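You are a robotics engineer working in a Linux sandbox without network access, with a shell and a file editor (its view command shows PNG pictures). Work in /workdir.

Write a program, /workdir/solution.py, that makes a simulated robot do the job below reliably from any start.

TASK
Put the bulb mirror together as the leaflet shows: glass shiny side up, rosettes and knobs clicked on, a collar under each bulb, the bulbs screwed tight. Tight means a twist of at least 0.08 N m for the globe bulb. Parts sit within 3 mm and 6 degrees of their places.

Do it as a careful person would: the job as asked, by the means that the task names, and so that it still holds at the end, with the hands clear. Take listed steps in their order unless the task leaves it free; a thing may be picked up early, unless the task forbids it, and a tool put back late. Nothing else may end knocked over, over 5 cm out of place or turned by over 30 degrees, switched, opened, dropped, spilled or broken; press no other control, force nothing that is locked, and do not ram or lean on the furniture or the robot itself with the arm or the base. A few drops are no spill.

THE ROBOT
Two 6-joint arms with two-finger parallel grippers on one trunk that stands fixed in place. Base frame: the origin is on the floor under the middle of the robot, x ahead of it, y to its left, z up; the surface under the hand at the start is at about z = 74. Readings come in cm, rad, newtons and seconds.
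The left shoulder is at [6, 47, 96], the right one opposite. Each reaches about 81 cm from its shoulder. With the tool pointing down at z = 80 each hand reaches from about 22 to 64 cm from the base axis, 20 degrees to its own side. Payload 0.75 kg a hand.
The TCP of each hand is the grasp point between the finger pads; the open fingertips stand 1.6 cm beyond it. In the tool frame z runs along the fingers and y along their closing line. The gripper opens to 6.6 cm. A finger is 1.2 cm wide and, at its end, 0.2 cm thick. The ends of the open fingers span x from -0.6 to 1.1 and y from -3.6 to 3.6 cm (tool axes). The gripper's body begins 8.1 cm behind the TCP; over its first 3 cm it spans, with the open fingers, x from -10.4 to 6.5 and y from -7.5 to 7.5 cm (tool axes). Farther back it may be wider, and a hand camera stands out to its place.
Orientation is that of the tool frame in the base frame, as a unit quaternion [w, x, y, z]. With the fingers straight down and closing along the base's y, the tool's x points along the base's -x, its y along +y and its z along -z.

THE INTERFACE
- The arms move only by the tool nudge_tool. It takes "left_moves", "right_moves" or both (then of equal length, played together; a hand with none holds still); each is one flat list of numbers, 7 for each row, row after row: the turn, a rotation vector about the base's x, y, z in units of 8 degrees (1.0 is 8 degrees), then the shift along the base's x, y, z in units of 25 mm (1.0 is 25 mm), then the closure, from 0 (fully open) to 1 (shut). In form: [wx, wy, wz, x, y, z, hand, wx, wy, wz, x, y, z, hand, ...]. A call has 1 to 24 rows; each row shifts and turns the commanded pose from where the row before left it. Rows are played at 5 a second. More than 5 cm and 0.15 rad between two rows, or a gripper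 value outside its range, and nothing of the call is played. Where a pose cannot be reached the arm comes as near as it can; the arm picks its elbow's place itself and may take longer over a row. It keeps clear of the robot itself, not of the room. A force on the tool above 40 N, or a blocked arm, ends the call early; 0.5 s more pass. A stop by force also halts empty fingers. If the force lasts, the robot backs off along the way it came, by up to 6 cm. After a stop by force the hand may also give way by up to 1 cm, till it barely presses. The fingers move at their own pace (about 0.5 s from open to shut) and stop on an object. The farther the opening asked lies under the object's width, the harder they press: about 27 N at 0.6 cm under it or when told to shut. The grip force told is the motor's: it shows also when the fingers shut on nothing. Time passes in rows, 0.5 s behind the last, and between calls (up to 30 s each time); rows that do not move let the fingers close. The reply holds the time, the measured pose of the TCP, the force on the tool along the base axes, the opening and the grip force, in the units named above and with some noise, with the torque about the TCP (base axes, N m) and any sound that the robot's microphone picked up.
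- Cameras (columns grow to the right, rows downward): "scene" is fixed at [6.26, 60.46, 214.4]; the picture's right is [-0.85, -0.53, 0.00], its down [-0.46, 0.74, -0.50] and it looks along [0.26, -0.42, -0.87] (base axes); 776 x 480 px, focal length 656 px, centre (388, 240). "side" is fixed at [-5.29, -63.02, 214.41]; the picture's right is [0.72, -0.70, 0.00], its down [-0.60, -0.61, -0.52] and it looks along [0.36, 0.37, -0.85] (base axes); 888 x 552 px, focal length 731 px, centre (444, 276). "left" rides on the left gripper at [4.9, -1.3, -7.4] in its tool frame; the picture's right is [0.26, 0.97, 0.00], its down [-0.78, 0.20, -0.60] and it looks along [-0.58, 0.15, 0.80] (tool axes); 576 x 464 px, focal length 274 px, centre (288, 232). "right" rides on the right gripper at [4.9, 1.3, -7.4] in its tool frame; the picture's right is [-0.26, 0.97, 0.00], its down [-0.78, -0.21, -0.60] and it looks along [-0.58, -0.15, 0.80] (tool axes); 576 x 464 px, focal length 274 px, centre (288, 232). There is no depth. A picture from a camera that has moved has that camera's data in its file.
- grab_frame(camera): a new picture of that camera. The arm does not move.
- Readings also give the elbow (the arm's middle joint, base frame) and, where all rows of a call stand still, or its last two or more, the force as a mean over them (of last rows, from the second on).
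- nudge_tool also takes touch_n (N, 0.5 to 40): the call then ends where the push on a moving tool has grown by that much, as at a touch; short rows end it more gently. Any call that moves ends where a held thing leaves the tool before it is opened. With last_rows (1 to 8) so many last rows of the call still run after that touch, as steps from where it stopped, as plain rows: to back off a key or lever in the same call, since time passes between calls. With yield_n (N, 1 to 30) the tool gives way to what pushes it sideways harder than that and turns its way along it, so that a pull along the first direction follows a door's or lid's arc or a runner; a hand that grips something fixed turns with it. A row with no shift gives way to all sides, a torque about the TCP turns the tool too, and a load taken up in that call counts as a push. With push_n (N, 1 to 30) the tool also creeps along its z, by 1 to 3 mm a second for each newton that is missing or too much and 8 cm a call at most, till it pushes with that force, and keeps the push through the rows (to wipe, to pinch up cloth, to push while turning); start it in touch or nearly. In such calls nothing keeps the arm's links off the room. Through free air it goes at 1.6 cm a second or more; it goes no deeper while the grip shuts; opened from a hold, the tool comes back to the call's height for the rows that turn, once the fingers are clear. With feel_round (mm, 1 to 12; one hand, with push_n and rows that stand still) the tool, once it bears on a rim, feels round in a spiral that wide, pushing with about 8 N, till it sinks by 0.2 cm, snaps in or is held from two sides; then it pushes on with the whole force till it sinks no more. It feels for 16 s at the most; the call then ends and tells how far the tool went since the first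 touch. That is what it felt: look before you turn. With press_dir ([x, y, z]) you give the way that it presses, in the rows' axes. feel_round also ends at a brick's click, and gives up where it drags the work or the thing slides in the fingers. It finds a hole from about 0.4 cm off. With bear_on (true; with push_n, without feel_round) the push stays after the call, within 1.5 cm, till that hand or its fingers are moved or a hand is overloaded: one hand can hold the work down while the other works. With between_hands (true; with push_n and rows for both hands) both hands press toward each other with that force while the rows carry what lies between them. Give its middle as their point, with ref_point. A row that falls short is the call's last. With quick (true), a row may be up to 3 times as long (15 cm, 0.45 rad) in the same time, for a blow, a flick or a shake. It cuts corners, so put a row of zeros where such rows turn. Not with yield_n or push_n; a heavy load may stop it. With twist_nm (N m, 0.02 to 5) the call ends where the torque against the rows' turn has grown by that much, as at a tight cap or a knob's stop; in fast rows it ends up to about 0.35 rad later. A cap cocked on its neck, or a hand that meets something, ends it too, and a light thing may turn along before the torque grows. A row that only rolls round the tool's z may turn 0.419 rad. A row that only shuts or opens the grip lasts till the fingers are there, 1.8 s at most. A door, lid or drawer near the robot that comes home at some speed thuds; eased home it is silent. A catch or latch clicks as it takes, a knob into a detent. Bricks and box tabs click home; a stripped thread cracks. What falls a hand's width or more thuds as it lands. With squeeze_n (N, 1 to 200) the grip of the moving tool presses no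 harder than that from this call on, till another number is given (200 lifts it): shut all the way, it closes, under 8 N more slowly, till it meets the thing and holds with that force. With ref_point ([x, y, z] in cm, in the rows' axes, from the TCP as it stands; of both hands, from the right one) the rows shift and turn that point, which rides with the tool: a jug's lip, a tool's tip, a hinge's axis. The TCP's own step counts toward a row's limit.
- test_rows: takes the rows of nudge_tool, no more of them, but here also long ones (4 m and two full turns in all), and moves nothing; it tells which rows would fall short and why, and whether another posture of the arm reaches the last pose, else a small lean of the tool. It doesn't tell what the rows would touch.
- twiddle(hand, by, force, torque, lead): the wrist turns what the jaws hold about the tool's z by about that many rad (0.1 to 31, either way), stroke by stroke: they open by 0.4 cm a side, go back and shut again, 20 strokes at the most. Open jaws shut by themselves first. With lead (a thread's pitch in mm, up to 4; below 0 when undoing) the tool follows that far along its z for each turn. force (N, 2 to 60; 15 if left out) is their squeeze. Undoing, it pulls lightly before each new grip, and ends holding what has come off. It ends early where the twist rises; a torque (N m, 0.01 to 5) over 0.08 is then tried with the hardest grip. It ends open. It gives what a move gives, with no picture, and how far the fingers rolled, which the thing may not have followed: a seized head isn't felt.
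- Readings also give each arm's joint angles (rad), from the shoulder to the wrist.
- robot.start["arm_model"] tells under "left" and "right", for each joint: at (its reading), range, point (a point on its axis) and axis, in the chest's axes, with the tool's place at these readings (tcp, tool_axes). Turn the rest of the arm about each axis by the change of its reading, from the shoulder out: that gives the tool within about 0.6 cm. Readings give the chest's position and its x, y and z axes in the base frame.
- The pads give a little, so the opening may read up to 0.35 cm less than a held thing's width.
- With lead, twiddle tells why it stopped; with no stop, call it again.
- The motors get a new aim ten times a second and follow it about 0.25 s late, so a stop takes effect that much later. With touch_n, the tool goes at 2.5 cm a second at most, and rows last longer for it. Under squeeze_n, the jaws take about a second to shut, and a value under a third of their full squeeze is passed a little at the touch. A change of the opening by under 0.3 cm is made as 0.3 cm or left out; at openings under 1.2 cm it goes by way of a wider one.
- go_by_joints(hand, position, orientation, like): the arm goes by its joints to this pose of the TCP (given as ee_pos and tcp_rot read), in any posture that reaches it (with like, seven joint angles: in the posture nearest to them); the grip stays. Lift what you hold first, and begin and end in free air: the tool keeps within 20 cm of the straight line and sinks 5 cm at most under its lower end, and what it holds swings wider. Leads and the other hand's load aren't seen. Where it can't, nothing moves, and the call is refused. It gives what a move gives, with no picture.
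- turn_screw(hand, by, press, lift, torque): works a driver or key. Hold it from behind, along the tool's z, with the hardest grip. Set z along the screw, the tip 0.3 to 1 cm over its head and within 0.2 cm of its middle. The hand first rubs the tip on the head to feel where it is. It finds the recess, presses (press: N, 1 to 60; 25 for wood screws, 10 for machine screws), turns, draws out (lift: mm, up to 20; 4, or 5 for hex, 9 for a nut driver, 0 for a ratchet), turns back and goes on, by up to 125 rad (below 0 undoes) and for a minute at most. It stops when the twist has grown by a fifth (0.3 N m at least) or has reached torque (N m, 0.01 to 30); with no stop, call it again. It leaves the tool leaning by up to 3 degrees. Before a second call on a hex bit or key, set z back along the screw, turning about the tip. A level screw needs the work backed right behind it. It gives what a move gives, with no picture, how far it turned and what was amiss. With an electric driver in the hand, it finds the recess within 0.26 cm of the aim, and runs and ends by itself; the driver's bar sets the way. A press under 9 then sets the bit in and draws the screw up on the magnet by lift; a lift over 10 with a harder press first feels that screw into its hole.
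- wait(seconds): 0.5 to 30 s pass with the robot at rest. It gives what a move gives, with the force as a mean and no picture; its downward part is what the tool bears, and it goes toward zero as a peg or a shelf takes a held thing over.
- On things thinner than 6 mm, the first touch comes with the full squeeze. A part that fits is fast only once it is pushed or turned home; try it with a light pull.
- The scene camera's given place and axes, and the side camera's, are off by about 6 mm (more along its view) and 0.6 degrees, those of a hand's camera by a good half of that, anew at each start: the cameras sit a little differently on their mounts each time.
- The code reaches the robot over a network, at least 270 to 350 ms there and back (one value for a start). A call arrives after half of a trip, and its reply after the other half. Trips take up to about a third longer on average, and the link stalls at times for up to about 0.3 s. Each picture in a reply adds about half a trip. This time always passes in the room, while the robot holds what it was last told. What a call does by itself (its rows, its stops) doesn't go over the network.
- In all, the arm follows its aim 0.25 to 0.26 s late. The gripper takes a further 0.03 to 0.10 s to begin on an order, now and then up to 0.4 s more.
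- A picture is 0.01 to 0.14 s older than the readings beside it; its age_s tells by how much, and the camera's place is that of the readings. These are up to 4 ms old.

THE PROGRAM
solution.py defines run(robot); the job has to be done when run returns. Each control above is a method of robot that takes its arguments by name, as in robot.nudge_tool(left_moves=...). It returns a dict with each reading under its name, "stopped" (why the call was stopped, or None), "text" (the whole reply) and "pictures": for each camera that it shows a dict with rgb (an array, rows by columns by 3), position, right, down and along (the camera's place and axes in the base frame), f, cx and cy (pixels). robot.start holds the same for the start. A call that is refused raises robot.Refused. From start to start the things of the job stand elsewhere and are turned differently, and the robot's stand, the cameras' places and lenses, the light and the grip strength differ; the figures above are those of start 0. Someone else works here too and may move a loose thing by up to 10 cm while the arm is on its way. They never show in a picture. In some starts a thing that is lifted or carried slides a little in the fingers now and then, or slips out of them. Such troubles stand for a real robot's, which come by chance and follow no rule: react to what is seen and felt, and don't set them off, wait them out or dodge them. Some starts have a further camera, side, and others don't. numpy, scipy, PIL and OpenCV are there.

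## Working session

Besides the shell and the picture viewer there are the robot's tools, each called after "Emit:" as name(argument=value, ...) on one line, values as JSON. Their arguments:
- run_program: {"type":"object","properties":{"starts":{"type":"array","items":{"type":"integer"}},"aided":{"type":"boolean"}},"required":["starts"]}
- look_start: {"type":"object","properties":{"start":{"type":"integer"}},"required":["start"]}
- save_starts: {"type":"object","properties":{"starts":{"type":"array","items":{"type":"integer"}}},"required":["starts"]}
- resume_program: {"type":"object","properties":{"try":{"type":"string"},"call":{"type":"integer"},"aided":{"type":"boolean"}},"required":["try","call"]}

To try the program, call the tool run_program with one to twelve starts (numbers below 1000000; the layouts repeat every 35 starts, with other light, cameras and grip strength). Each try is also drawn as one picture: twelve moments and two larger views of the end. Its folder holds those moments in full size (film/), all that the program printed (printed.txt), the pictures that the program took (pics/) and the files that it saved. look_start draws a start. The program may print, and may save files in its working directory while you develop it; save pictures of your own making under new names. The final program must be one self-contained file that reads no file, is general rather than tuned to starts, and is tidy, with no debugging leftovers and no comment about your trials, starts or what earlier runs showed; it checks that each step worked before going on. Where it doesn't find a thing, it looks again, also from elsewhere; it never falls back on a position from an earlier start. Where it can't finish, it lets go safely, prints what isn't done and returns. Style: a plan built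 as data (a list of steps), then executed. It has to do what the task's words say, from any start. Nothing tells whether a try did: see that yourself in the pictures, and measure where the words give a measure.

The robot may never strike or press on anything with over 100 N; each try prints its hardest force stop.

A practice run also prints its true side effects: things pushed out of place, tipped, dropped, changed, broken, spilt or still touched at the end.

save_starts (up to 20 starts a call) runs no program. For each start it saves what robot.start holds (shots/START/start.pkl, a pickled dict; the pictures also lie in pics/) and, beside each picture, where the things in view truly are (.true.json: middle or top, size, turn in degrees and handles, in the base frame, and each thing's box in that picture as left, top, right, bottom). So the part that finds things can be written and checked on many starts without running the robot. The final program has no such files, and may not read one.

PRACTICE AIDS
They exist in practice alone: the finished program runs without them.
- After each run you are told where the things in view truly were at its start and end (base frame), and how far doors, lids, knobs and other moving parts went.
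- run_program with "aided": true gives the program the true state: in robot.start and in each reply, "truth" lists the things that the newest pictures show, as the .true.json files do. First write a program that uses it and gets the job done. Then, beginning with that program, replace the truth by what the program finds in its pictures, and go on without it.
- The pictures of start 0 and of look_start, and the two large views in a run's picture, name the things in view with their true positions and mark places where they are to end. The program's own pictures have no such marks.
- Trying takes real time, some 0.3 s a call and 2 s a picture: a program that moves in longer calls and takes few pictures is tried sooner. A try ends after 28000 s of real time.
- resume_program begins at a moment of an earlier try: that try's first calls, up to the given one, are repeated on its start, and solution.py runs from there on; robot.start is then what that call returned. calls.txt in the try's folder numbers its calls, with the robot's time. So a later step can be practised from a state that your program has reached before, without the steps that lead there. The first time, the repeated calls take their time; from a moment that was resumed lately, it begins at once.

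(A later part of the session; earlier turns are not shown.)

```bash
cd /workdir/dev; cat src/b_arm.py
```

```text
# ---------------------------------------------------------------- the arms

JOINTS = [0, 1, 3, 4, 5, 6]
ELBOW_CRANK = 0.1974
STRETCHED = np.array([0, 1.15, .6, 0, .5, 0])
OPENING = 6.6
SLACK = np.array([4.6, 3.0, 5.5, 2.5, 2.5, 4.0]) / 1000
SLACK_PER_NM = np.array([0.0, 1.3, 0.0, 0.0, 0.0, 0.0]) / 1000
STICKING = np.array([2.5, 4.0, 6.0, 5.0, 6.0, 5.0]) / 1000
GIVE_PER_NM = np.array([12.0, 4.0, 5.0, 12.0, 6.0, 20.0]) / 1000
SAG_PER_NM = np.array([0.0, 2.6, 2.7, 0.0, 4.0, 0.0]) / 1000


class Arm:
    """Kinematics and motion of one arm. Joint angles are those of a right arm; a left one is mirrored."""

    def __init__(self, robot, name):
        self.robot, self.name = robot, name
        model = robot.start["arm_model"][name]
        points = np.array(model["point"])
        self.side = 1 if name == "left" else -1
        self.mirror = np.array([-self.side, 1, 1, -self.side, 1, -self.side])
        self.shoulder = points[1] + robot.start["chest position"]
        self.upper, self.fore = norm(points[3] - points[1]), norm(points[5] - points[3])
        self.hand = norm(np.array(model["tcp"]) - points[5])
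        self.limits = np.array(model["range"])[JOINTS]
        self.errors = np.zeros(21)
        self.closure = 0.0
        self.astray = False
        self.heard = ""
        self.load = None
        self.read(robot.start)
        self.command = self.joints.copy()
        self.bias = -self.sag(self.joints)

    def read(self, reply):
        quaternion = np.roll(reply[self.name + "_tcp_rot"], -1)
        self.reading = Pose(reply[self.name + "_ee_pos"], Rotation.from_quat(quaternion).as_matrix())
        self.joints = np.array(reply[self.name + "_joint angles"])[JOINTS] * self.mirror
        for _ in range(2):
            miss = self.forward(self.joints).step_to(self.reading) / [.02, .02, .02, .001, .001, .001]
            rate = self.jacobian(self.joints) / np.array([.02, .02, .02, .001, .001, .001])[:, None]
            self.joints = self.joints + np.linalg.solve(rate.T @ rate + np.eye(6) / .003 ** 2, rate.T @ miss)
        self.width = reply[self.name + "_width"]
        self.twist = reply[self.name + "_moment"][2]

    def links(self, q):
        """Elbow, wrist, the forearm's axes and the tool's axes at these joint angles."""
        waist = rot_z(q[0])
        elbow = self.shoulder + waist @ rot_y(q[1] + ELBOW_CRANK)[:, 2] * self.upper
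        forearm = waist @ rot_y(q[1] + q[2]) @ rot_z(q[3])
        return elbow, elbow + forearm[:, 2] * self.fore, forearm, forearm @ rot_y(q[4]) @ rot_z(q[5])

    def forward(self, q):
        _, wrist, _, R = self.links(q)
        return Pose(wrist + R[:, 2] * self.hand, R)

    def jacobian(self, q):
        elbow, wrist, forearm, R = self.links(q)
        across = rot_z(q[0])[:, 1]
        axes = np.array([UP, across, across, forearm[:, 2], forearm[:, 1], R[:, 2]])
        levers = wrist + R[:, 2] * self.hand - np.array([self.shoulder, self.shoulder, elbow, wrist, wrist, wrist])
        return np.vstack([np.cross(axes, levers).T, axes.T])

    def inverse(self, pose):
        """Joint angles for a pose or an array of poses, with the wrist bent forward; nan where out of reach."""
        x, y, z = np.moveaxis(pose.p - pose.R[..., 2] * self.hand - self.shoulder, -1, 0)
        cosine = (x * x + y * y + z * z - self.upper ** 2 - self.fore ** 2) / (2 * self.upper * self.fore)
        bend, waist = np.arccos(np.where(abs(cosine) < 1, cosine, np.nan)), np.arctan2(y, x)
        pitch = np.arctan2(np.hypot(x, y), z) - np.arctan2(self.fore * np.sin(bend), self.upper + self.fore * cosine)
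        M = (rot_z(waist) @ rot_y(pitch + bend)).swapaxes(-1, -2) @ pose.R
        return np.stack([waist, pitch - ELBOW_CRANK, bend + ELBOW_CRANK, np.arctan2(M[..., 1, 2], M[..., 0, 2]),
                         np.arccos(np.clip(M[..., 2, 2], -1, 1)), np.arctan2(M[..., 2, 1], -M[..., 2, 0])], -1)

    def strain(self, poses):
        """How awkward each of these poses is for the arm; infinite where it is out of the question."""
        q = self.inverse(self.base_error(self.errors).inverse() @ poses)
        readings = q - self.joint_errors(STRETCHED, self.errors)
        rooms = np.minimum(readings - self.limits[:, 0], self.limits[:, 1] - readings)
        shares = np.array([ramp(q[..., 2] - ELBOW_CRANK, .75, .25), ramp(q[..., 4], .6, .12),
                           ramp(rooms[..., 1], .15, .02), ramp(rooms[..., 2:].min(-1), .5, .13)])
        cost = np.tensordot([4, 6, 3, 3], shares ** 2, 1) + .2 * q[..., 3] ** 2 + .08 * q[..., 5] ** 2
        return np.where(np.all(shares < 1, axis=0), cost, np.inf)

    def weight_torques(self, q):
        """What the arm's own weight puts on its joints, in N m."""
        elbow, wrist, forearm, R = self.links(q)
        out = level(q[0])
        masses = np.array([(self.shoulder + elbow) / 2, (elbow + wrist) / 2, wrist + R[:, 2] * 7])
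        hand_arm = np.cross(masses[2] - wrist, -UP)
        return 0.088 * np.array([0, (masses - self.shoulder).sum(0) @ out, (masses[1:] - elbow).sum(0) @ out,
                                 hand_arm @ forearm[:, 2], hand_arm @ forearm[:, 1], 0])

    def sag(self, q):
        return -SAG_PER_NM * self.weight_torques(q)

    def slack(self, q):
        """How far each joint trails its command for its friction."""
        return SLACK + SLACK_PER_NM * abs(self.weight_torques(q))

    @property
    def tension(self):
        return self.command - self.joints - self.sag(self.joints) - self.bias

    def joint_errors(self, q, errors):
        return errors[:6] + np.array([0, errors[6], errors[7], errors[8], errors[8], 0]) * self.weight_torques(q)

    def base_error(self, errors):
        R = rot(errors[12:15])
        return Pose(self.shoulder + errors[9:12] - R @ self.shoulder, R)

    def true_pose(self, q, errors=None):
        """Where the tool really is when the motors read q."""
        errors = self.errors if errors is None else errors
        return self.base_error(errors) @ self.forward(q + self.joint_errors(q, errors))

    @property
    def pose(self):
        return self.true_pose(self.joints)

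    def postures(self, pose):
        """All motor readings at which the tool really has this pose."""
        q = self.inverse(self.base_error(self.errors).inverse() @ pose)
        flipped = np.array([*q[:3], wrap(q[3] + np.pi), -q[4], wrap(q[5] + np.pi)])
        found = [q - self.joint_errors(q, self.errors) for q in (q, flipped) if q[2] > ELBOW_CRANK + .12]
        return [q for q in found if np.all(q > self.limits[:, 0]) and np.all(q < self.limits[:, 1])]

    def solve(self, pose, near=None):
        """The posture nearest to the given one, or else the one with the wrist bent forward; None if there is none."""
        return min(self.postures(pose), default=None,
                   key=lambda q: -q[4] if near is None else abs(q - near)[3:] @ (2, 1, .5))

    def rows(self, commands):
        """The rows that take the commanded pose through these joint commands."""
        poses = [self.forward(q) for q in (self.command, *commands)]
        steps = [a.step_to(b) for a, b in zip(poses, poses[1:])]
        return np.array([[*(step[3:] / (8 * DEG)), *(step[:3] / 2.5), self.closure] for step in steps])

    def resync(self):
        """After the robot has moved the commanded pose by itself, takes it to be where the arm rests."""
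        self.command = self.joints + self.sag(self.joints)
        self.bias, self.astray = np.zeros(6), True

    def commands_for(self, path):
        """Joint commands for a dense list of joint angles, allowing for sag and friction, and the slack they end with."""
        commands, anchor, slack = [self.command], self.joints, np.zeros(6)
        for q in path:
            moving = abs(q - anchor) > .0004
            slack = np.where(moving, np.sign(q - anchor) * self.slack(q), slack)
            anchor = np.where(moving, q, anchor)
            command = q + self.sag(q) + self.bias + slack
            command[2] = max(command[2], ELBOW_CRANK + .08)
            commands.append(np.clip(command, self.limits[:, 0] + .005, self.limits[:, 1] - .005))
        return np.array(commands), slack

    def clock(self, commands, speed):
        """How many rows have passed at each of these commands."""
        poses = [self.forward(c) for c in commands]
        steps = np.array([a.step_to(b) for a, b in zip(poses, poses[1:])])
        cost = np.max([np.linalg.norm(steps[:, :3], axis=1) / min(4.5, speed / 5),
                       np.linalg.norm(steps[:, 3:], axis=1) / min(.125, speed / 60),
                       abs(np.diff(commands, axis=0)).max(1) / .25], axis=0)
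        return np.concatenate([[0], np.cumsum(cost + 1e-6)])

    def learn_bias(self, slack):
        """Puts down to the model what a joint's tension differs from its slack, or exceeds what it can stick at."""
        tension, most = self.tension, self.slack(self.joints) + STICKING
        self.bias = self.bias + np.where(slack, .6 * (tension - slack), tension - np.clip(tension, -most, most))

    def follow(self, path, speed=20.0, **options):
        return follow({self: path}, speed, **options)

    def line(self, start, end, near):
        """Joint angles along the straight way between two poses, or None if the arm cannot keep to it."""
        step = start.step_to(end)
        count = int(max(norm(step[:3]) / 1.5, norm(step[3:]) / .08)) + 1
        path = []
        for share in np.arange(1, count + 1) / count:
            q = self.solve(start.moved(step * share), near)
            if q is None or abs(q - near).max() > .7:
                return None
            path.append(q)
            near = q
        return path

    def chain(self, poses, q):
        """Joint angles from q along straight ways through these poses, or None."""
        path = [q]
        for start, end in zip(poses, poses[1:]):
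            piece = self.line(start, end, path[-1])
            if piece is None:
                return None
            path += piece
        return path

    def move(self, *poses, speed=20.0, **options):
        path = self.chain([self.pose, *poses], self.joints)
        if path is None:
            raise Trouble(f"the {self.name} arm cannot reach {np.round(poses[-1].p)}")
        return self.follow(path[1:], speed, **options)

    def sweep(self, q, speed=20.0, **options):
        return self.follow(blend(self.joints, q), speed, **options)

    def point_rates(self, point, q):
        """How a point of the tool's frame moves with each joint."""
        rates = self.jacobian(q)
        return rates[:3] + np.cross(rates[3:].T, self.true_pose(q).R @ point).T

    def creeping(self, point, target):
        """Joint angles that take a point of the tool's frame to a target nearby, by the three joints that do it most finely."""
        q, path, start = self.joints.copy(), [], self.pose(point)
        for goal in np.linspace(start, target, int(norm(target - start) / .2) + 3)[1:]:
            q[:3] += np.linalg.solve(self.point_rates(point, q)[:, :3], goal - self.true_pose(q)(point))
            path.append(q.copy())

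    def creep(self, point, target, speed=4.0, **options):
        return self.follow(self.creeping(point, target), speed, **options)

    def hover(self, point, place, gap):
        """Brings a point of the tool's frame about a gap over a place to which a dip will take it."""
        for _ in range(7):
            rates = self.point_rates(point, self.joints)[:, :3]
            turns = np.linalg.solve(rates, place + rates[:, 1] * gap / rates[2, 1] - self.pose(point))
            miss, sinking = rates[:, ::2] @ turns[::2], rates[2, 1] * turns[1]
            turns[1] *= not -.5 < sinking < .25
            if not turns[1] and norm((miss - rates[:, 1] * miss[2] / rates[2, 1])) < .11:
                break
            self.follow(blend(self.joints, self.joints + np.pad(turns, (0, 3))), 5)

    def dip(self, point, z):
        """Lowers or lifts a point of the tool's frame with the shoulder alone, so that it does not slide where it is stopped."""
        turn = (z - self.pose(point)[2]) / self.point_rates(point, self.joints)[2, 1]
        return self.follow(blend(self.joints, self.joints + np.eye(6)[1] * turn), 4, loaded=True)

    def lean_on(self, point, force):
        """Adds this much force (N) at a point of the tool's frame to what the tool presses with."""
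        change = GIVE_PER_NM * (self.point_rates(point, self.joints).T @ force) / 100
        rows = self.rows([self.command + change * share for share in (.5, 1)])
        self.command = self.command + change
        return play({self: rows})

    def relax(self):
        """Stops pressing, without moving."""
        command = self.joints + self.sag(self.joints) + self.bias
        rows = self.rows([(self.command + command) / 2, command])
        self.command = command
        return play({self: rows})

    def aim(self, point, target, within=.15, tries=2):
        """Creeps until a point of the tool's frame is at a target, more closely across than up and down."""
        for _ in range(tries):
            if norm((self.pose(point) - target) * (1, 1, .4)) < within:
                break
            self.creep(point, target)

    def jump(self, q):
        """Goes to these joint angles by the robot's own way through free air, if it finds one."""
        command = q + self.sag(q)
        pose, like = self.forward(command), np.zeros(7)
        like[JOINTS] = command * self.mirror
        turn = np.roll(Rotation.from_matrix(pose.R).as_quat(), 1)
        with suppress(self.robot.Refused):
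            self.read(self.robot.go_by_joints(hand=self.name, position=pose.p.tolist(), orientation=turn.tolist(),
                                              like=like.tolist()))
            self.command, self.bias, self.astray = command, np.zeros(6), False

    def grip(self, width, squeeze=None):
        self.closure = float(np.clip(1 - width / OPENING, 0, 1))
        options = {} if squeeze is None else {"squeeze_n": squeeze}
        return play({self: self.rows([self.command] * (1 if squeeze is None else 3))}, **options)


def blend(start, end):
    """Joint angles in even steps between two postures."""
    return list(np.linspace(start, end, int(abs(end - start).max() / .05) + 2)[1:])


def play(rows, **options):
    """Plays rows on one arm or on both together and returns the last reply; a stop is a Trouble."""
    arms = list(rows)
    for first in range(0, len(rows[arms[0]]), 24):
        moves = {arm.name + "_moves": rows[arm][first:first + 24].ravel().tolist() for arm in arms}
        reply = arms[0].robot.nudge_tool(**moves, **options)
        for arm in arms:
            arm.read(reply)
            arm.heard += reply.get("heard", "")
            if reply["stopped"] or "out of reach" in reply["text"]:
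                arm.resync()
        if reply["stopped"]:
            raise Trouble(reply["stopped"])
    return reply


def follow(paths, speed, loaded=False, **options):
    """Takes one arm, or both in step, along dense lists of joint angles."""
    plans = {arm: arm.commands_for(path) for arm, path in paths.items()}
    clocks = {arm: arm.clock(plan[0], speed) for arm, plan in plans.items()}
    needed = max(clock[-1] for clock in clocks.values())
    shares = np.ones(int(np.ceil(needed)) + (2 if needed > 2.5 else 0))
    if len(shares) > 3:
        shares[[0, -2, -1]] = .55, .7, .3
    shares = np.cumsum(shares) / shares.sum()
    rows = {arm: arm.rows(np.column_stack([np.interp(shares * clock[-1], clock, joint) for joint in plans[arm][0].T]))
            for arm, clock in clocks.items()}
    for arm, plan in plans.items():
        arm.command = plan[0][-1]
    reply = play(rows, **options)
    for arm, (_, slack) in plans.items():
        if not loaded:
            arm.learn_bias(slack)
    return reply
```

```bash
cd /workdir/dev; cat src/e_table.py src/i_glass.py
```

```text
# ---------------------------------------------------------------- the table and what is on it

CELL = .25
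XS, YS = np.arange(10, 100, CELL), np.arange(-85, 85, CELL)
GRID = np.stack([*np.meshgrid(XS, YS, indexing="ij"), np.zeros((len(XS), len(YS)))], -1)
GAPS = np.array([0, .25, .5, .75, 1.0, 1.5, 2.25], np.float32)
TRUNK_X, BIN_Z, LEAFLET_Z = 16.5, 83.0, 103.0
GLASS_BOX = box(*[(-GLASS_HALF, GLASS_HALF)] * 2, (-GLASS_THICK / 2, GLASS_THICK / 2))
GLASS_HOME = Pose((GLASS_U, 0, SEAT_Z + GLASS_THICK / 2))
FRAME_SOLIDS = [box(*[(-half, half) for half in PLATE_HALF], (TABLE_Z, PLATE_Z)), *SOCKET_SOLIDS, *sum(SEAT_SOLIDS, []),
                *(ring(.35, 79.6, at) for at in PINS), *(ring(.35, 78.3, at) for at in SHAFTS)]


def cells(points):
    return (points[..., :2] - (XS[0], YS[0])) / CELL


def stamp(heights, solid):
    """Raises a map of heights to the top of a convex solid."""
    at = cells(solid)[:, ::-1]
    low, high = np.maximum(np.floor(at.min(0)), 0).astype(int), np.maximum(at.max(0) + 2, 0).astype(int)
    patch = heights[low[1]:high[1], low[0]:high[0]]
    if patch.size:
        canvas, levels = np.zeros(patch.shape, np.float32), np.round(solid[:, 2] / .2)
        for layer in np.unique(levels):
            hull = cv2.convexHull((at[levels >= layer] - low).astype(np.float32))
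            cv2.fillConvexPoly(canvas, (hull * 8).round().astype(np.int32), float(solid[levels == layer, 2].max()), shift=3)
        np.maximum(patch, canvas, out=patch)


class Ground:
    """A map of heights that tells how much room there is round points."""

    def __init__(self, floor, solids):
        self.heights = floor.copy()
        for solid in solids:
            stamp(self.heights, solid)
        self.layers = np.stack([cv2.dilate(self.heights, disc(gap / CELL)) for gap in GAPS], -1)

    def around(self, points):
        """The greatest height within each of the gaps of these points."""
        at = np.clip(cells(points).round().astype(int), 0, np.array(self.heights.shape) - 1)
        return self.layers[at[..., 0], at[..., 1]]

    def room(self, points, weight=1.0):
        """The gap to the nearest thing, with gaps below the points multiplied by weight."""
        return np.minimum(GAPS, (points[..., 2:] - self.around(points)) * weight).max(-1)


def votes(views, shade, limit, z, blur):
    """For each cell, the share of the pictures in which it has a shade, and the number that show it."""
    total, weight = np.zeros((2, len(XS), len(YS)), np.float32)
    for view in views:
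        top, seen = view.from_above(view.shades[shade], z, XS, YS)
        total, weight = total + (top > limit) * seen, weight + seen
    total, weight = (cv2.GaussianBlur(image, (0, 0), blur / CELL) for image in (total, weight))
    return total / (weight + .02), weight


def find_mat(grey):
    """The corners of a mat, from a map that is 1 where the table is covered and -1 where it is bare."""
    reach, best = np.arange(-20, 20.1, CELL), (-np.inf, None)
    grid = np.stack(np.meshgrid(reach, reach, indexing="ij"), -1)
    for turn in np.arange(-20, 20.5) * DEG:
        pattern = ramp((abs(grid @ rot_z(turn)[:2, :2]) - MAT_HALF).max(-1), CELL / 2, -CELL / 2)
        scores = cv2.matchTemplate(grey.astype(np.float32), pattern.astype(np.float32), cv2.TM_CCORR)
        i, j = np.unravel_index(scores.argmax(), scores.shape)
        best = max(best, (scores[i, j], Pose((XS[i] - reach[0], YS[j] - reach[0], 0), rot_z(turn))), key=lambda entry: entry[0])
    return best[1](box(*[(-half, half) for half in MAT_HALF], (MAT_Z,)))


def map_floor(views, frame, covers):
    """The heights of what stays put: the table, the mats, the bins, the leaflet and the robot's trunk."""
    views = [view.without(covers) for view in views]
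    floor = np.full(GRID.shape[:2], TABLE_Z, np.float32)
    u, v = np.moveaxis(frame.inverse()(GRID)[..., :2], -1, 0)
    share, count = votes(views, "wood", 80, MAT_Z, .2)
    grey = (1 - 2 * share) * np.minimum(count, 1) * (abs(u) < 22)
    for side in (1, -1):
        stamp(floor, find_mat(np.where((side * v > PLATE_HALF[1]) & (side * v < 50), grey, -.2)))
    share, count = votes(views, "wood", 80, TABLE_Z + 1, .2)
    taken = (share < .25) & (count > 1.5) & (floor < MAT_Z - .1) & (u < 34) & (abs(v) < 64) \
        & ((u > 17.5) | (abs(v) > 45) & (u > -6))
    count, labels = cv2.connectedComponents(cv2.morphologyEx(taken.astype(np.uint8), cv2.MORPH_OPEN, disc(3)))
    for patch in (labels == label for label in range(1, count)):
        inside = cv2.dilate(patch.astype(np.uint8), disc(2))
        if patch.sum() * CELL ** 2 < 40:
            continue
        if abs(v[patch]).min() < 10:
            behind = u - np.polyval(np.polyfit(*front_edge(u[patch], v[patch]), 1), v)
            top = np.maximum.accumulate(inside, 0) * np.clip(TABLE_Z + 4 * (behind + 1), TABLE_Z, LEAFLET_Z)
        else:
            outward = slice(None, None, 1 if v[patch].mean() > 0 else -1)
            top = np.maximum.accumulate(inside[:, outward], 1)[:, outward] * BIN_Z
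        floor = np.maximum(floor, top).astype(np.float32)
    floor[XS < TRUNK_X] = 110
    return floor


def front_edge(u, v):
    """Places across a patch, and where it begins at each."""
    strips = np.linspace(-11, 11, 9)
    return strips, [u[abs(v - strip) < 2].min(initial=40) for strip in strips]


class Table:
    """What is known of the things: those lying about in the base frame, those on the mirror by their slots.

    placed gives the height of the part in each slot; fast holds the slots whose parts have clicked or are tight.
    """

    def __init__(self, eyes):
        self.eyes = eyes
        self.floor = np.full(GRID.shape[:2], BIN_Z, np.float32)
        self.loose = []
        self.placed = {}
        self.fast = set()
        self.loose_glass = self.rack = None
        self.glass_seated = False

    @property
    def glass(self):
        return self.eyes.frame @ GLASS_HOME if self.glass_seated else self.loose_glass

    def glass_solids(self):
        return [] if self.glass is None else [self.glass(GLASS_BOX)]

    def has_glass_on_frame(self):
        return self.glass is not None and norm(self.glass.p - self.eyes.frame(GLASS_HOME.p)) < 6

    def missing(self, kind):
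        return [slot for slot in ALL_SLOTS if slot.kind is kind and slot not in self.placed]

    def make_fast(self, slot):
        self.placed[slot] = TIGHT_Z if slot.kind is BULB else slot.home
        self.fast.add(slot)

    def mounted(self):
        """The parts on the mirror."""
        return [Part(slot.kind, Pose(self.eyes.frame((*slot.at, z)))) for slot, z in self.placed.items()]

    def solids(self, without=None):
        """Everything but the frame itself, less a part and whatever is at its place."""
        parts = [part for part in self.loose + self.mounted()
                 if without is None or part.kind is not without.kind or norm(part.centre - without.centre) > 1.5]
        return [solid for part in parts for solid in part.solids] + self.glass_solids()

    def at_rest(self, part):
        """A part that is seen nearly upright, set square onto what it stands on."""
        if angle_between(part.axis, UP) > 7 * DEG:
            return part
        heights = self.floor.copy()
        for solid in [self.eyes.frame(FRAME_SOLIDS[0])] + self.glass_solids():
            stamp(heights, solid)
        at = np.clip(cells(part.pose(ring(.3, 0, count=8))).round().astype(int), 0, np.array(heights.shape) - 1)
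        floor = heights[at[:, 0], at[:, 1]].max()
        return Part(part.kind, Pose((*part.centre[:2], floor if abs(floor - part.pose.p[2]) < .7 else part.pose.p[2])), part.match)

    def assume_floor(self):
        """Until the table has been mapped, takes everything on it to be as high as it could be."""
        u, v = np.moveaxis(self.eyes.frame.inverse()(GRID)[..., :2], -1, 0)
        tall = (GRID[..., 0] < TRUNK_X) | (u > 19) & (abs(v) < 24)
        self.floor = np.where(tall, LEAFLET_Z, BIN_Z).astype(np.float32)

    def landmarks(self, view, held):
        """The frame's white and golden marks, each with the picture less what covers them."""
        frame, mounted = self.eyes.frame, dict(zip(self.placed, self.mounted()))
        white, holes, tops = sum(SEAT_SOLIDS, []), [], []
        for socket, hole, collar, bulb in zip(SOCKET_SOLIDS, SOCKET_HOLES, COLLAR_SLOTS, BULB_SLOTS):
            if bulb in self.fast:
                white = white + Part(BULB, Pose((*bulb.at, TIGHT_Z))).solids[:2]
            elif bulb not in self.placed:
                white = white + [ring(SOCKET_R, SOCKET_Z, bulb.at) if collar in self.placed else socket]
                holes.append(hole)
                tops.append(frame(ring(SOCKET_R, SOCKET_Z, bulb.at)))

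        def solids_in(slots):
            return [solid for slot in slots if slot in mounted for solid in mounted[slot].solids]

        unsure = solids_in(slot for slot in mounted if slot.kind is not COLLAR and slot not in self.fast)
        view = view.without([solid for part in self.loose + held for solid in part.solids] + self.glass_solids() + unsure, 4)
        whites = view.without(solids_in(ROSETTE_SLOTS + KNOB_SLOTS), 4)
        whites.hidden |= view.mask(solids_in(COLLAR_SLOTS), 3) & ~view.mask(tops, 2)
        faces = [lathe(ROSETTE_PROFILE[1:]) + (*slot.at, slot.home) for slot in ROSETTE_SLOTS if slot in self.fast] \
            + [COLLAR.rim + (*slot.at, slot.home) for slot in COLLAR_SLOTS if slot in self.placed]
        return [Marks(whites, "white", white, holes), Marks(view.without(solids_in(BULB_SLOTS), 4), "brass", faces, play=.07)]

    def ground(self, without=None):
        rails = [] if self.rack is None else [self.rack(rail) for rail in RACK_RAILS]
        return Ground(self.floor, [self.eyes.frame(solid) for solid in FRAME_SOLIDS] + rails + self.solids(without))


# ---------------------------------------------------------------- the glass

GLASS_PITCH, GLASS_OPENING = 45 * DEG, 3.2
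FIRST_BITE, USUAL_BITE = 1.6, 1.0
LOWERING_TILTS = np.linspace(GLASS_PITCH, 4 * DEG, 12)


def wedge_opening(bite, swung, tilt):
    """How far the glass keeps the fingers apart when they reach so far over its edge."""
    gap = GLASS_PITCH - tilt
    return (GLASS_THICK + (bite * np.cos(swung) + .5 * abs(np.sin(swung))) * np.sin(gap)) / np.cos(gap)


def edge_grip(hinge, swung, roll, bite, tilt, opening=None):
    """The tool's pose on the near edge of the glass, which is tilted up about its far edge at hinge.

    The fingers point down at GLASS_PITCH, one under the edge and one on top, so that they lever the glass up as they shut.
    """
    edge = rot_y(tilt) @ (-2 * GLASS_HALF, 0, 0)
    middle = edge + rot_y(GLASS_PITCH)[:, 2] * (opening or wedge_opening(bite, swung, tilt)) / 2
    return hinge @ pose_with(TIP - (0, 0, bite), middle, rot_y(GLASS_PITCH) @ tool_axes(swung, np.pi / 2, roll))


def raising_poses(glass, swung, roll):
    """From above the near edge, under it, and up till the glass hangs free."""
    grip = partial(edge_grip, glass @ Pose((GLASS_HALF, 0, -GLASS_THICK / 2)), swung, roll, FIRST_BITE)
    before, under = (grip(0, GLASS_OPENING).shifted(-glass.R[:, 0] * back) for back in (2.2, .1))
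    tilting = [grip(tilt) for tilt in np.linspace(0, GLASS_PITCH, 12)]
    return [before.shifted(UP * 7), before, under, *tilting, tilting[-1].shifted(UP * 5.5)]


def lowering_poses(frame, swung, roll, bite=USUAL_BITE):
    """The far edge comes down short of the far walls and slides up to them while the glass is lowered."""
    def grip(tilt, opening=None):
        short = np.interp(tilt / DEG, (10, 22, 45), (-.05, .35, .45))
        return edge_grip(frame @ Pose((GLASS_U + GLASS_HALF - short, 0, SEAT_Z)), swung, roll, bite, tilt, opening)
    tilting = [grip(tilt) for tilt in LOWERING_TILTS]
    return [tilting[0].shifted(UP * 3.7), *tilting, grip(LOWERING_TILTS[-1], GLASS_OPENING)]


def plan_glass(arm, table):
    """How far the hand is swung and rolled on the glass, and its postures before raising and before lowering it."""
    ground = Ground(table.floor, [solid for part in table.loose for solid in part.solids]
                    + [table.eyes.frame(solid) for solid in FRAME_SOLIDS])
    best = (np.inf, None)
    for swung, roll in itertools.product(np.arange(-40, 11, 10) * DEG, (np.pi / 2, -np.pi / 2)):
        stages = raising_poses(table.glass, swung, roll), lowering_poses(table.eyes.frame, swung, roll)
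        crowded = crowding(stacked(stages[0][1:3]), ground, GLASS_OPENING).max() + 2 * (swung / (30 * DEG)) ** 2
        for paths in itertools.product(*([arm.chain(poses, q) for q in arm.postures(poses[0])] for poses in stages)):
            if all(paths):
                path = np.vstack(paths)
                cost = crowded + abs(np.diff(path, axis=0)).sum() \
                    + 5 * max(0, .3 - abs(path[:, 4]).min()) + 4 * ramp(path[:, 2].min() - ELBOW_CRANK, .6, .1) ** 2
                best = min(best, (cost, (swung, roll, paths[0][0], paths[1][0])), key=lambda entry: entry[0])
    return best[1]


class Assembler(Fitter):
    """Adds the handling of the glass."""

    def recover(self, slot):
        """After a trouble: frees the hands, then looks again for the frame and for what has been lost."""
        put_aside = self.free_hands()
        if not self.calibrated:
            return
        self.follow_frame()
        if slot and slot not in self.table.placed and not put_aside:
            self.search(slot.kind)

    def stand_clear(self):
        self.free_hands()
        for arm in self.arms:
            self.park(arm)

    def free_hands(self):
        """A glass that is still held is first lowered onto what is under it."""
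        arm = self.left
        if self.table.rack is not None and self.table.glass is None and arm.closure == 1 and .1 < arm.width < 1.5:
            arm.grip(0, 7)
            arm.move(arm.pose.shifted(UP * (WALL_Z + 1.5 - arm.pose(TIP)[2])), speed=3, loaded=True)
        return super().free_hands()

    def locate_glass(self):
        """Sees just where the glass lies, and looks for it on its rack and on the frame if it has gone."""
        table, views = self.table, self.look_round(LEFT_LOOKS[2:4])
        pose, share = fit_glass(views, [table.glass], (.3, .3, .05, .003, .003, .02)) if table.glass else (None, 0)
        table.loose_glass = pose if share > .5 else None
        if table.glass is None:
            self.spot_glass(views + self.look_round(LEFT_LOOKS[:2] + RIM_LOOKS[:3]))
        if table.glass is None:
            views, middle = self.look_round(FRAME_LOOKS), self.eyes.frame(GLASS_HOME.p)[:2]
            pose, share = fit_glass(views, find_glass(views, middle - 19, middle + 19, WALL_Z + .3), (.4, .4, .4, .03, .03, .03))
            table.loose_glass = pose if share > .5 else None
        if table.glass is None:
            raise Trouble("the glass is not to be seen")

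    def lay_glass(self):
        arm, table = self.left, self.table
        self.locate_glass()
        if table.has_glass_on_frame():
            return
        plan = plan_glass(arm, table)
        if plan is None:
            raise Trouble("the glass is out of reach")
        swung, roll, over_rack, over_frame = plan
        arm.grip(GLASS_OPENING, 200)
        self.go(arm, over_rack)
        if abs(arm.joints - over_rack).max() > .3:
            arm.jump(over_rack)
        pose, share = fit_glass([self.look(arm)], [table.glass], (.2, .2, .03, .002, .002, .01))
        if share < .35:
            raise Trouble("the glass is not where it was")
        self.raise_glass(arm, raising_poses(table.glass, swung, roll))
        arm.sweep(over_frame, speed=12)
        self.lower_glass(arm, swung, roll)

    def raise_glass(self, arm, poses):
        arm.move(poses[1], speed=8)
        arm.move(poses[2], speed=3)
        arm.closure = 1
        arm.move(poses[3], speed=1, squeeze_n=12)
        arm.grip(0, 12)
        arm.move(*poses[4:-1], speed=5, loaded=True)
        arm.grip(0, 200)
        if not .1 < arm.width < .9:
            raise Trouble("the fingers did not catch the glass")
        arm.move(poses[-1], speed=5)
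        self.table.loose_glass = None

    def lower_glass(self, arm, swung, roll):
        """Half way down, the opening of the fingers tells how deep the glass sits in them."""
        frame = self.eyes.frame
        above, *poses = lowering_poses(frame, swung, roll)
        arm.move(above, poses[0].shifted(UP * 1.6), speed=4)
        arm.aim(TIP, poses[0](TIP) + UP * 1.2, within=.12)
        arm.move(poses[0], speed=2, loaded=True)
        arm.grip(0, 7)
        arm.move(*poses[1:3], speed=4)
        arm.move(*poses[3:7], speed=4)
        bites = np.array([.3, 2.0])
        bite = np.interp(arm.width + .03, wedge_opening(bites, swung, LOWERING_TILTS[6]), bites)
        above, *poses = lowering_poses(frame, swung, roll, bite)
        arm.move(*poses[7:-1], speed=4, loaded=True)
        arm.closure = 1 - GLASS_OPENING / OPENING
        arm.move(poses[-1], speed=1.5, squeeze_n=200, loaded=True)
        self.table.loose_glass = frame @ GLASS_HOME
        self.eyes.doubt_frame(.15)
        low = arm.pose.shifted(UP * (PLATE_Z + .2 - arm.pose(finger_points(arm.width))[:, 2].min()))
        arm.move(low, speed=2)
        arm.move(low.shifted(-frame.R[:, 0] * 2.0), speed=2)
        arm.move(arm.pose.shifted(UP * 2.5 + frame.R[:, 0] * .2), arm.pose.shifted(UP * 12 + frame.R[:, 0] * 2), speed=10)
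        self.park(arm)

    def seat_glass(self):
        """Looks whether the glass lies down between its walls, and pushes in any edge that does not."""
        for _ in range(5):
            views = self.look_round(FRAME_LOOKS)
            home = self.eyes.frame @ GLASS_HOME
            guesses = [home.shifted((x, y, z)) for x, y, z in ((0, 0, 0), (.4, 0, .2), (-.4, 0, .2), (0, .4, .2), (0, -.4, .2))]
            self.table.loose_glass, share = fit_glass(views, guesses + [self.table.glass], (.4, .4, .25, .02, .02, .03))
            if share < .45:
                self.table.loose_glass = None
                raise Trouble("the glass is not on the frame")
            corners = (home.inverse() @ self.table.glass)(np.array(CORNERS) @ np.eye(2, 3) * GLASS_HALF)
            if corners[:, 2].max() < .2 and abs(corners[:, :2]).max() < GLASS_HALF + .3:
                self.table.glass_seated = True
                return
            corner, axis = np.unravel_index(abs(corners[:, :2]).argmax(), (4, 2))
            outward = np.eye(3)[axis] * CORNERS[corner][axis]
            beside = np.eye(3)[1 - axis] * corners[corner, 1 - axis] * .45
            self.push_edge(home(outward * GLASS_HALF + beside), home.R @ outward, abs(corners[corner, axis]) - GLASS_HALF)
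        raise Trouble("the glass does not settle into its seats")

    def push_edge(self, edge, outward, excess):
        """With the shut fingers, pushes the edge of the glass in to where it belongs."""
        poses = pose_with(TIP, edge * (1, 1, 0) + UP * (PLATE_Z + .7), DOWNWARD)
        points = poses(finger_points(0))
        reach = np.where(points[..., 2] < WALL_Z + .7, (edge - points) @ outward, -np.inf).max(1)
        ends = poses.shifted((reach - .2)[:, None] * outward)
        starts = ends.shifted(outward * (excess + 1.0))
        arm, best = self.easiest(starts, 0, 3 * reach)
        arm.closure = 1
        self.go(arm, arm.solve(starts[best].shifted(UP * 4)))
        arm.move(starts[best], speed=4)
        arm.move(ends[best], speed=1.5, loaded=True)
        arm.aim(TIP, ends[best](TIP), within=.12, tries=1)
        self.eyes.doubt_frame(.1)
        arm.move(starts[best], starts[best].shifted(UP * 4), speed=5)
        arm.grip(OPENING)
```

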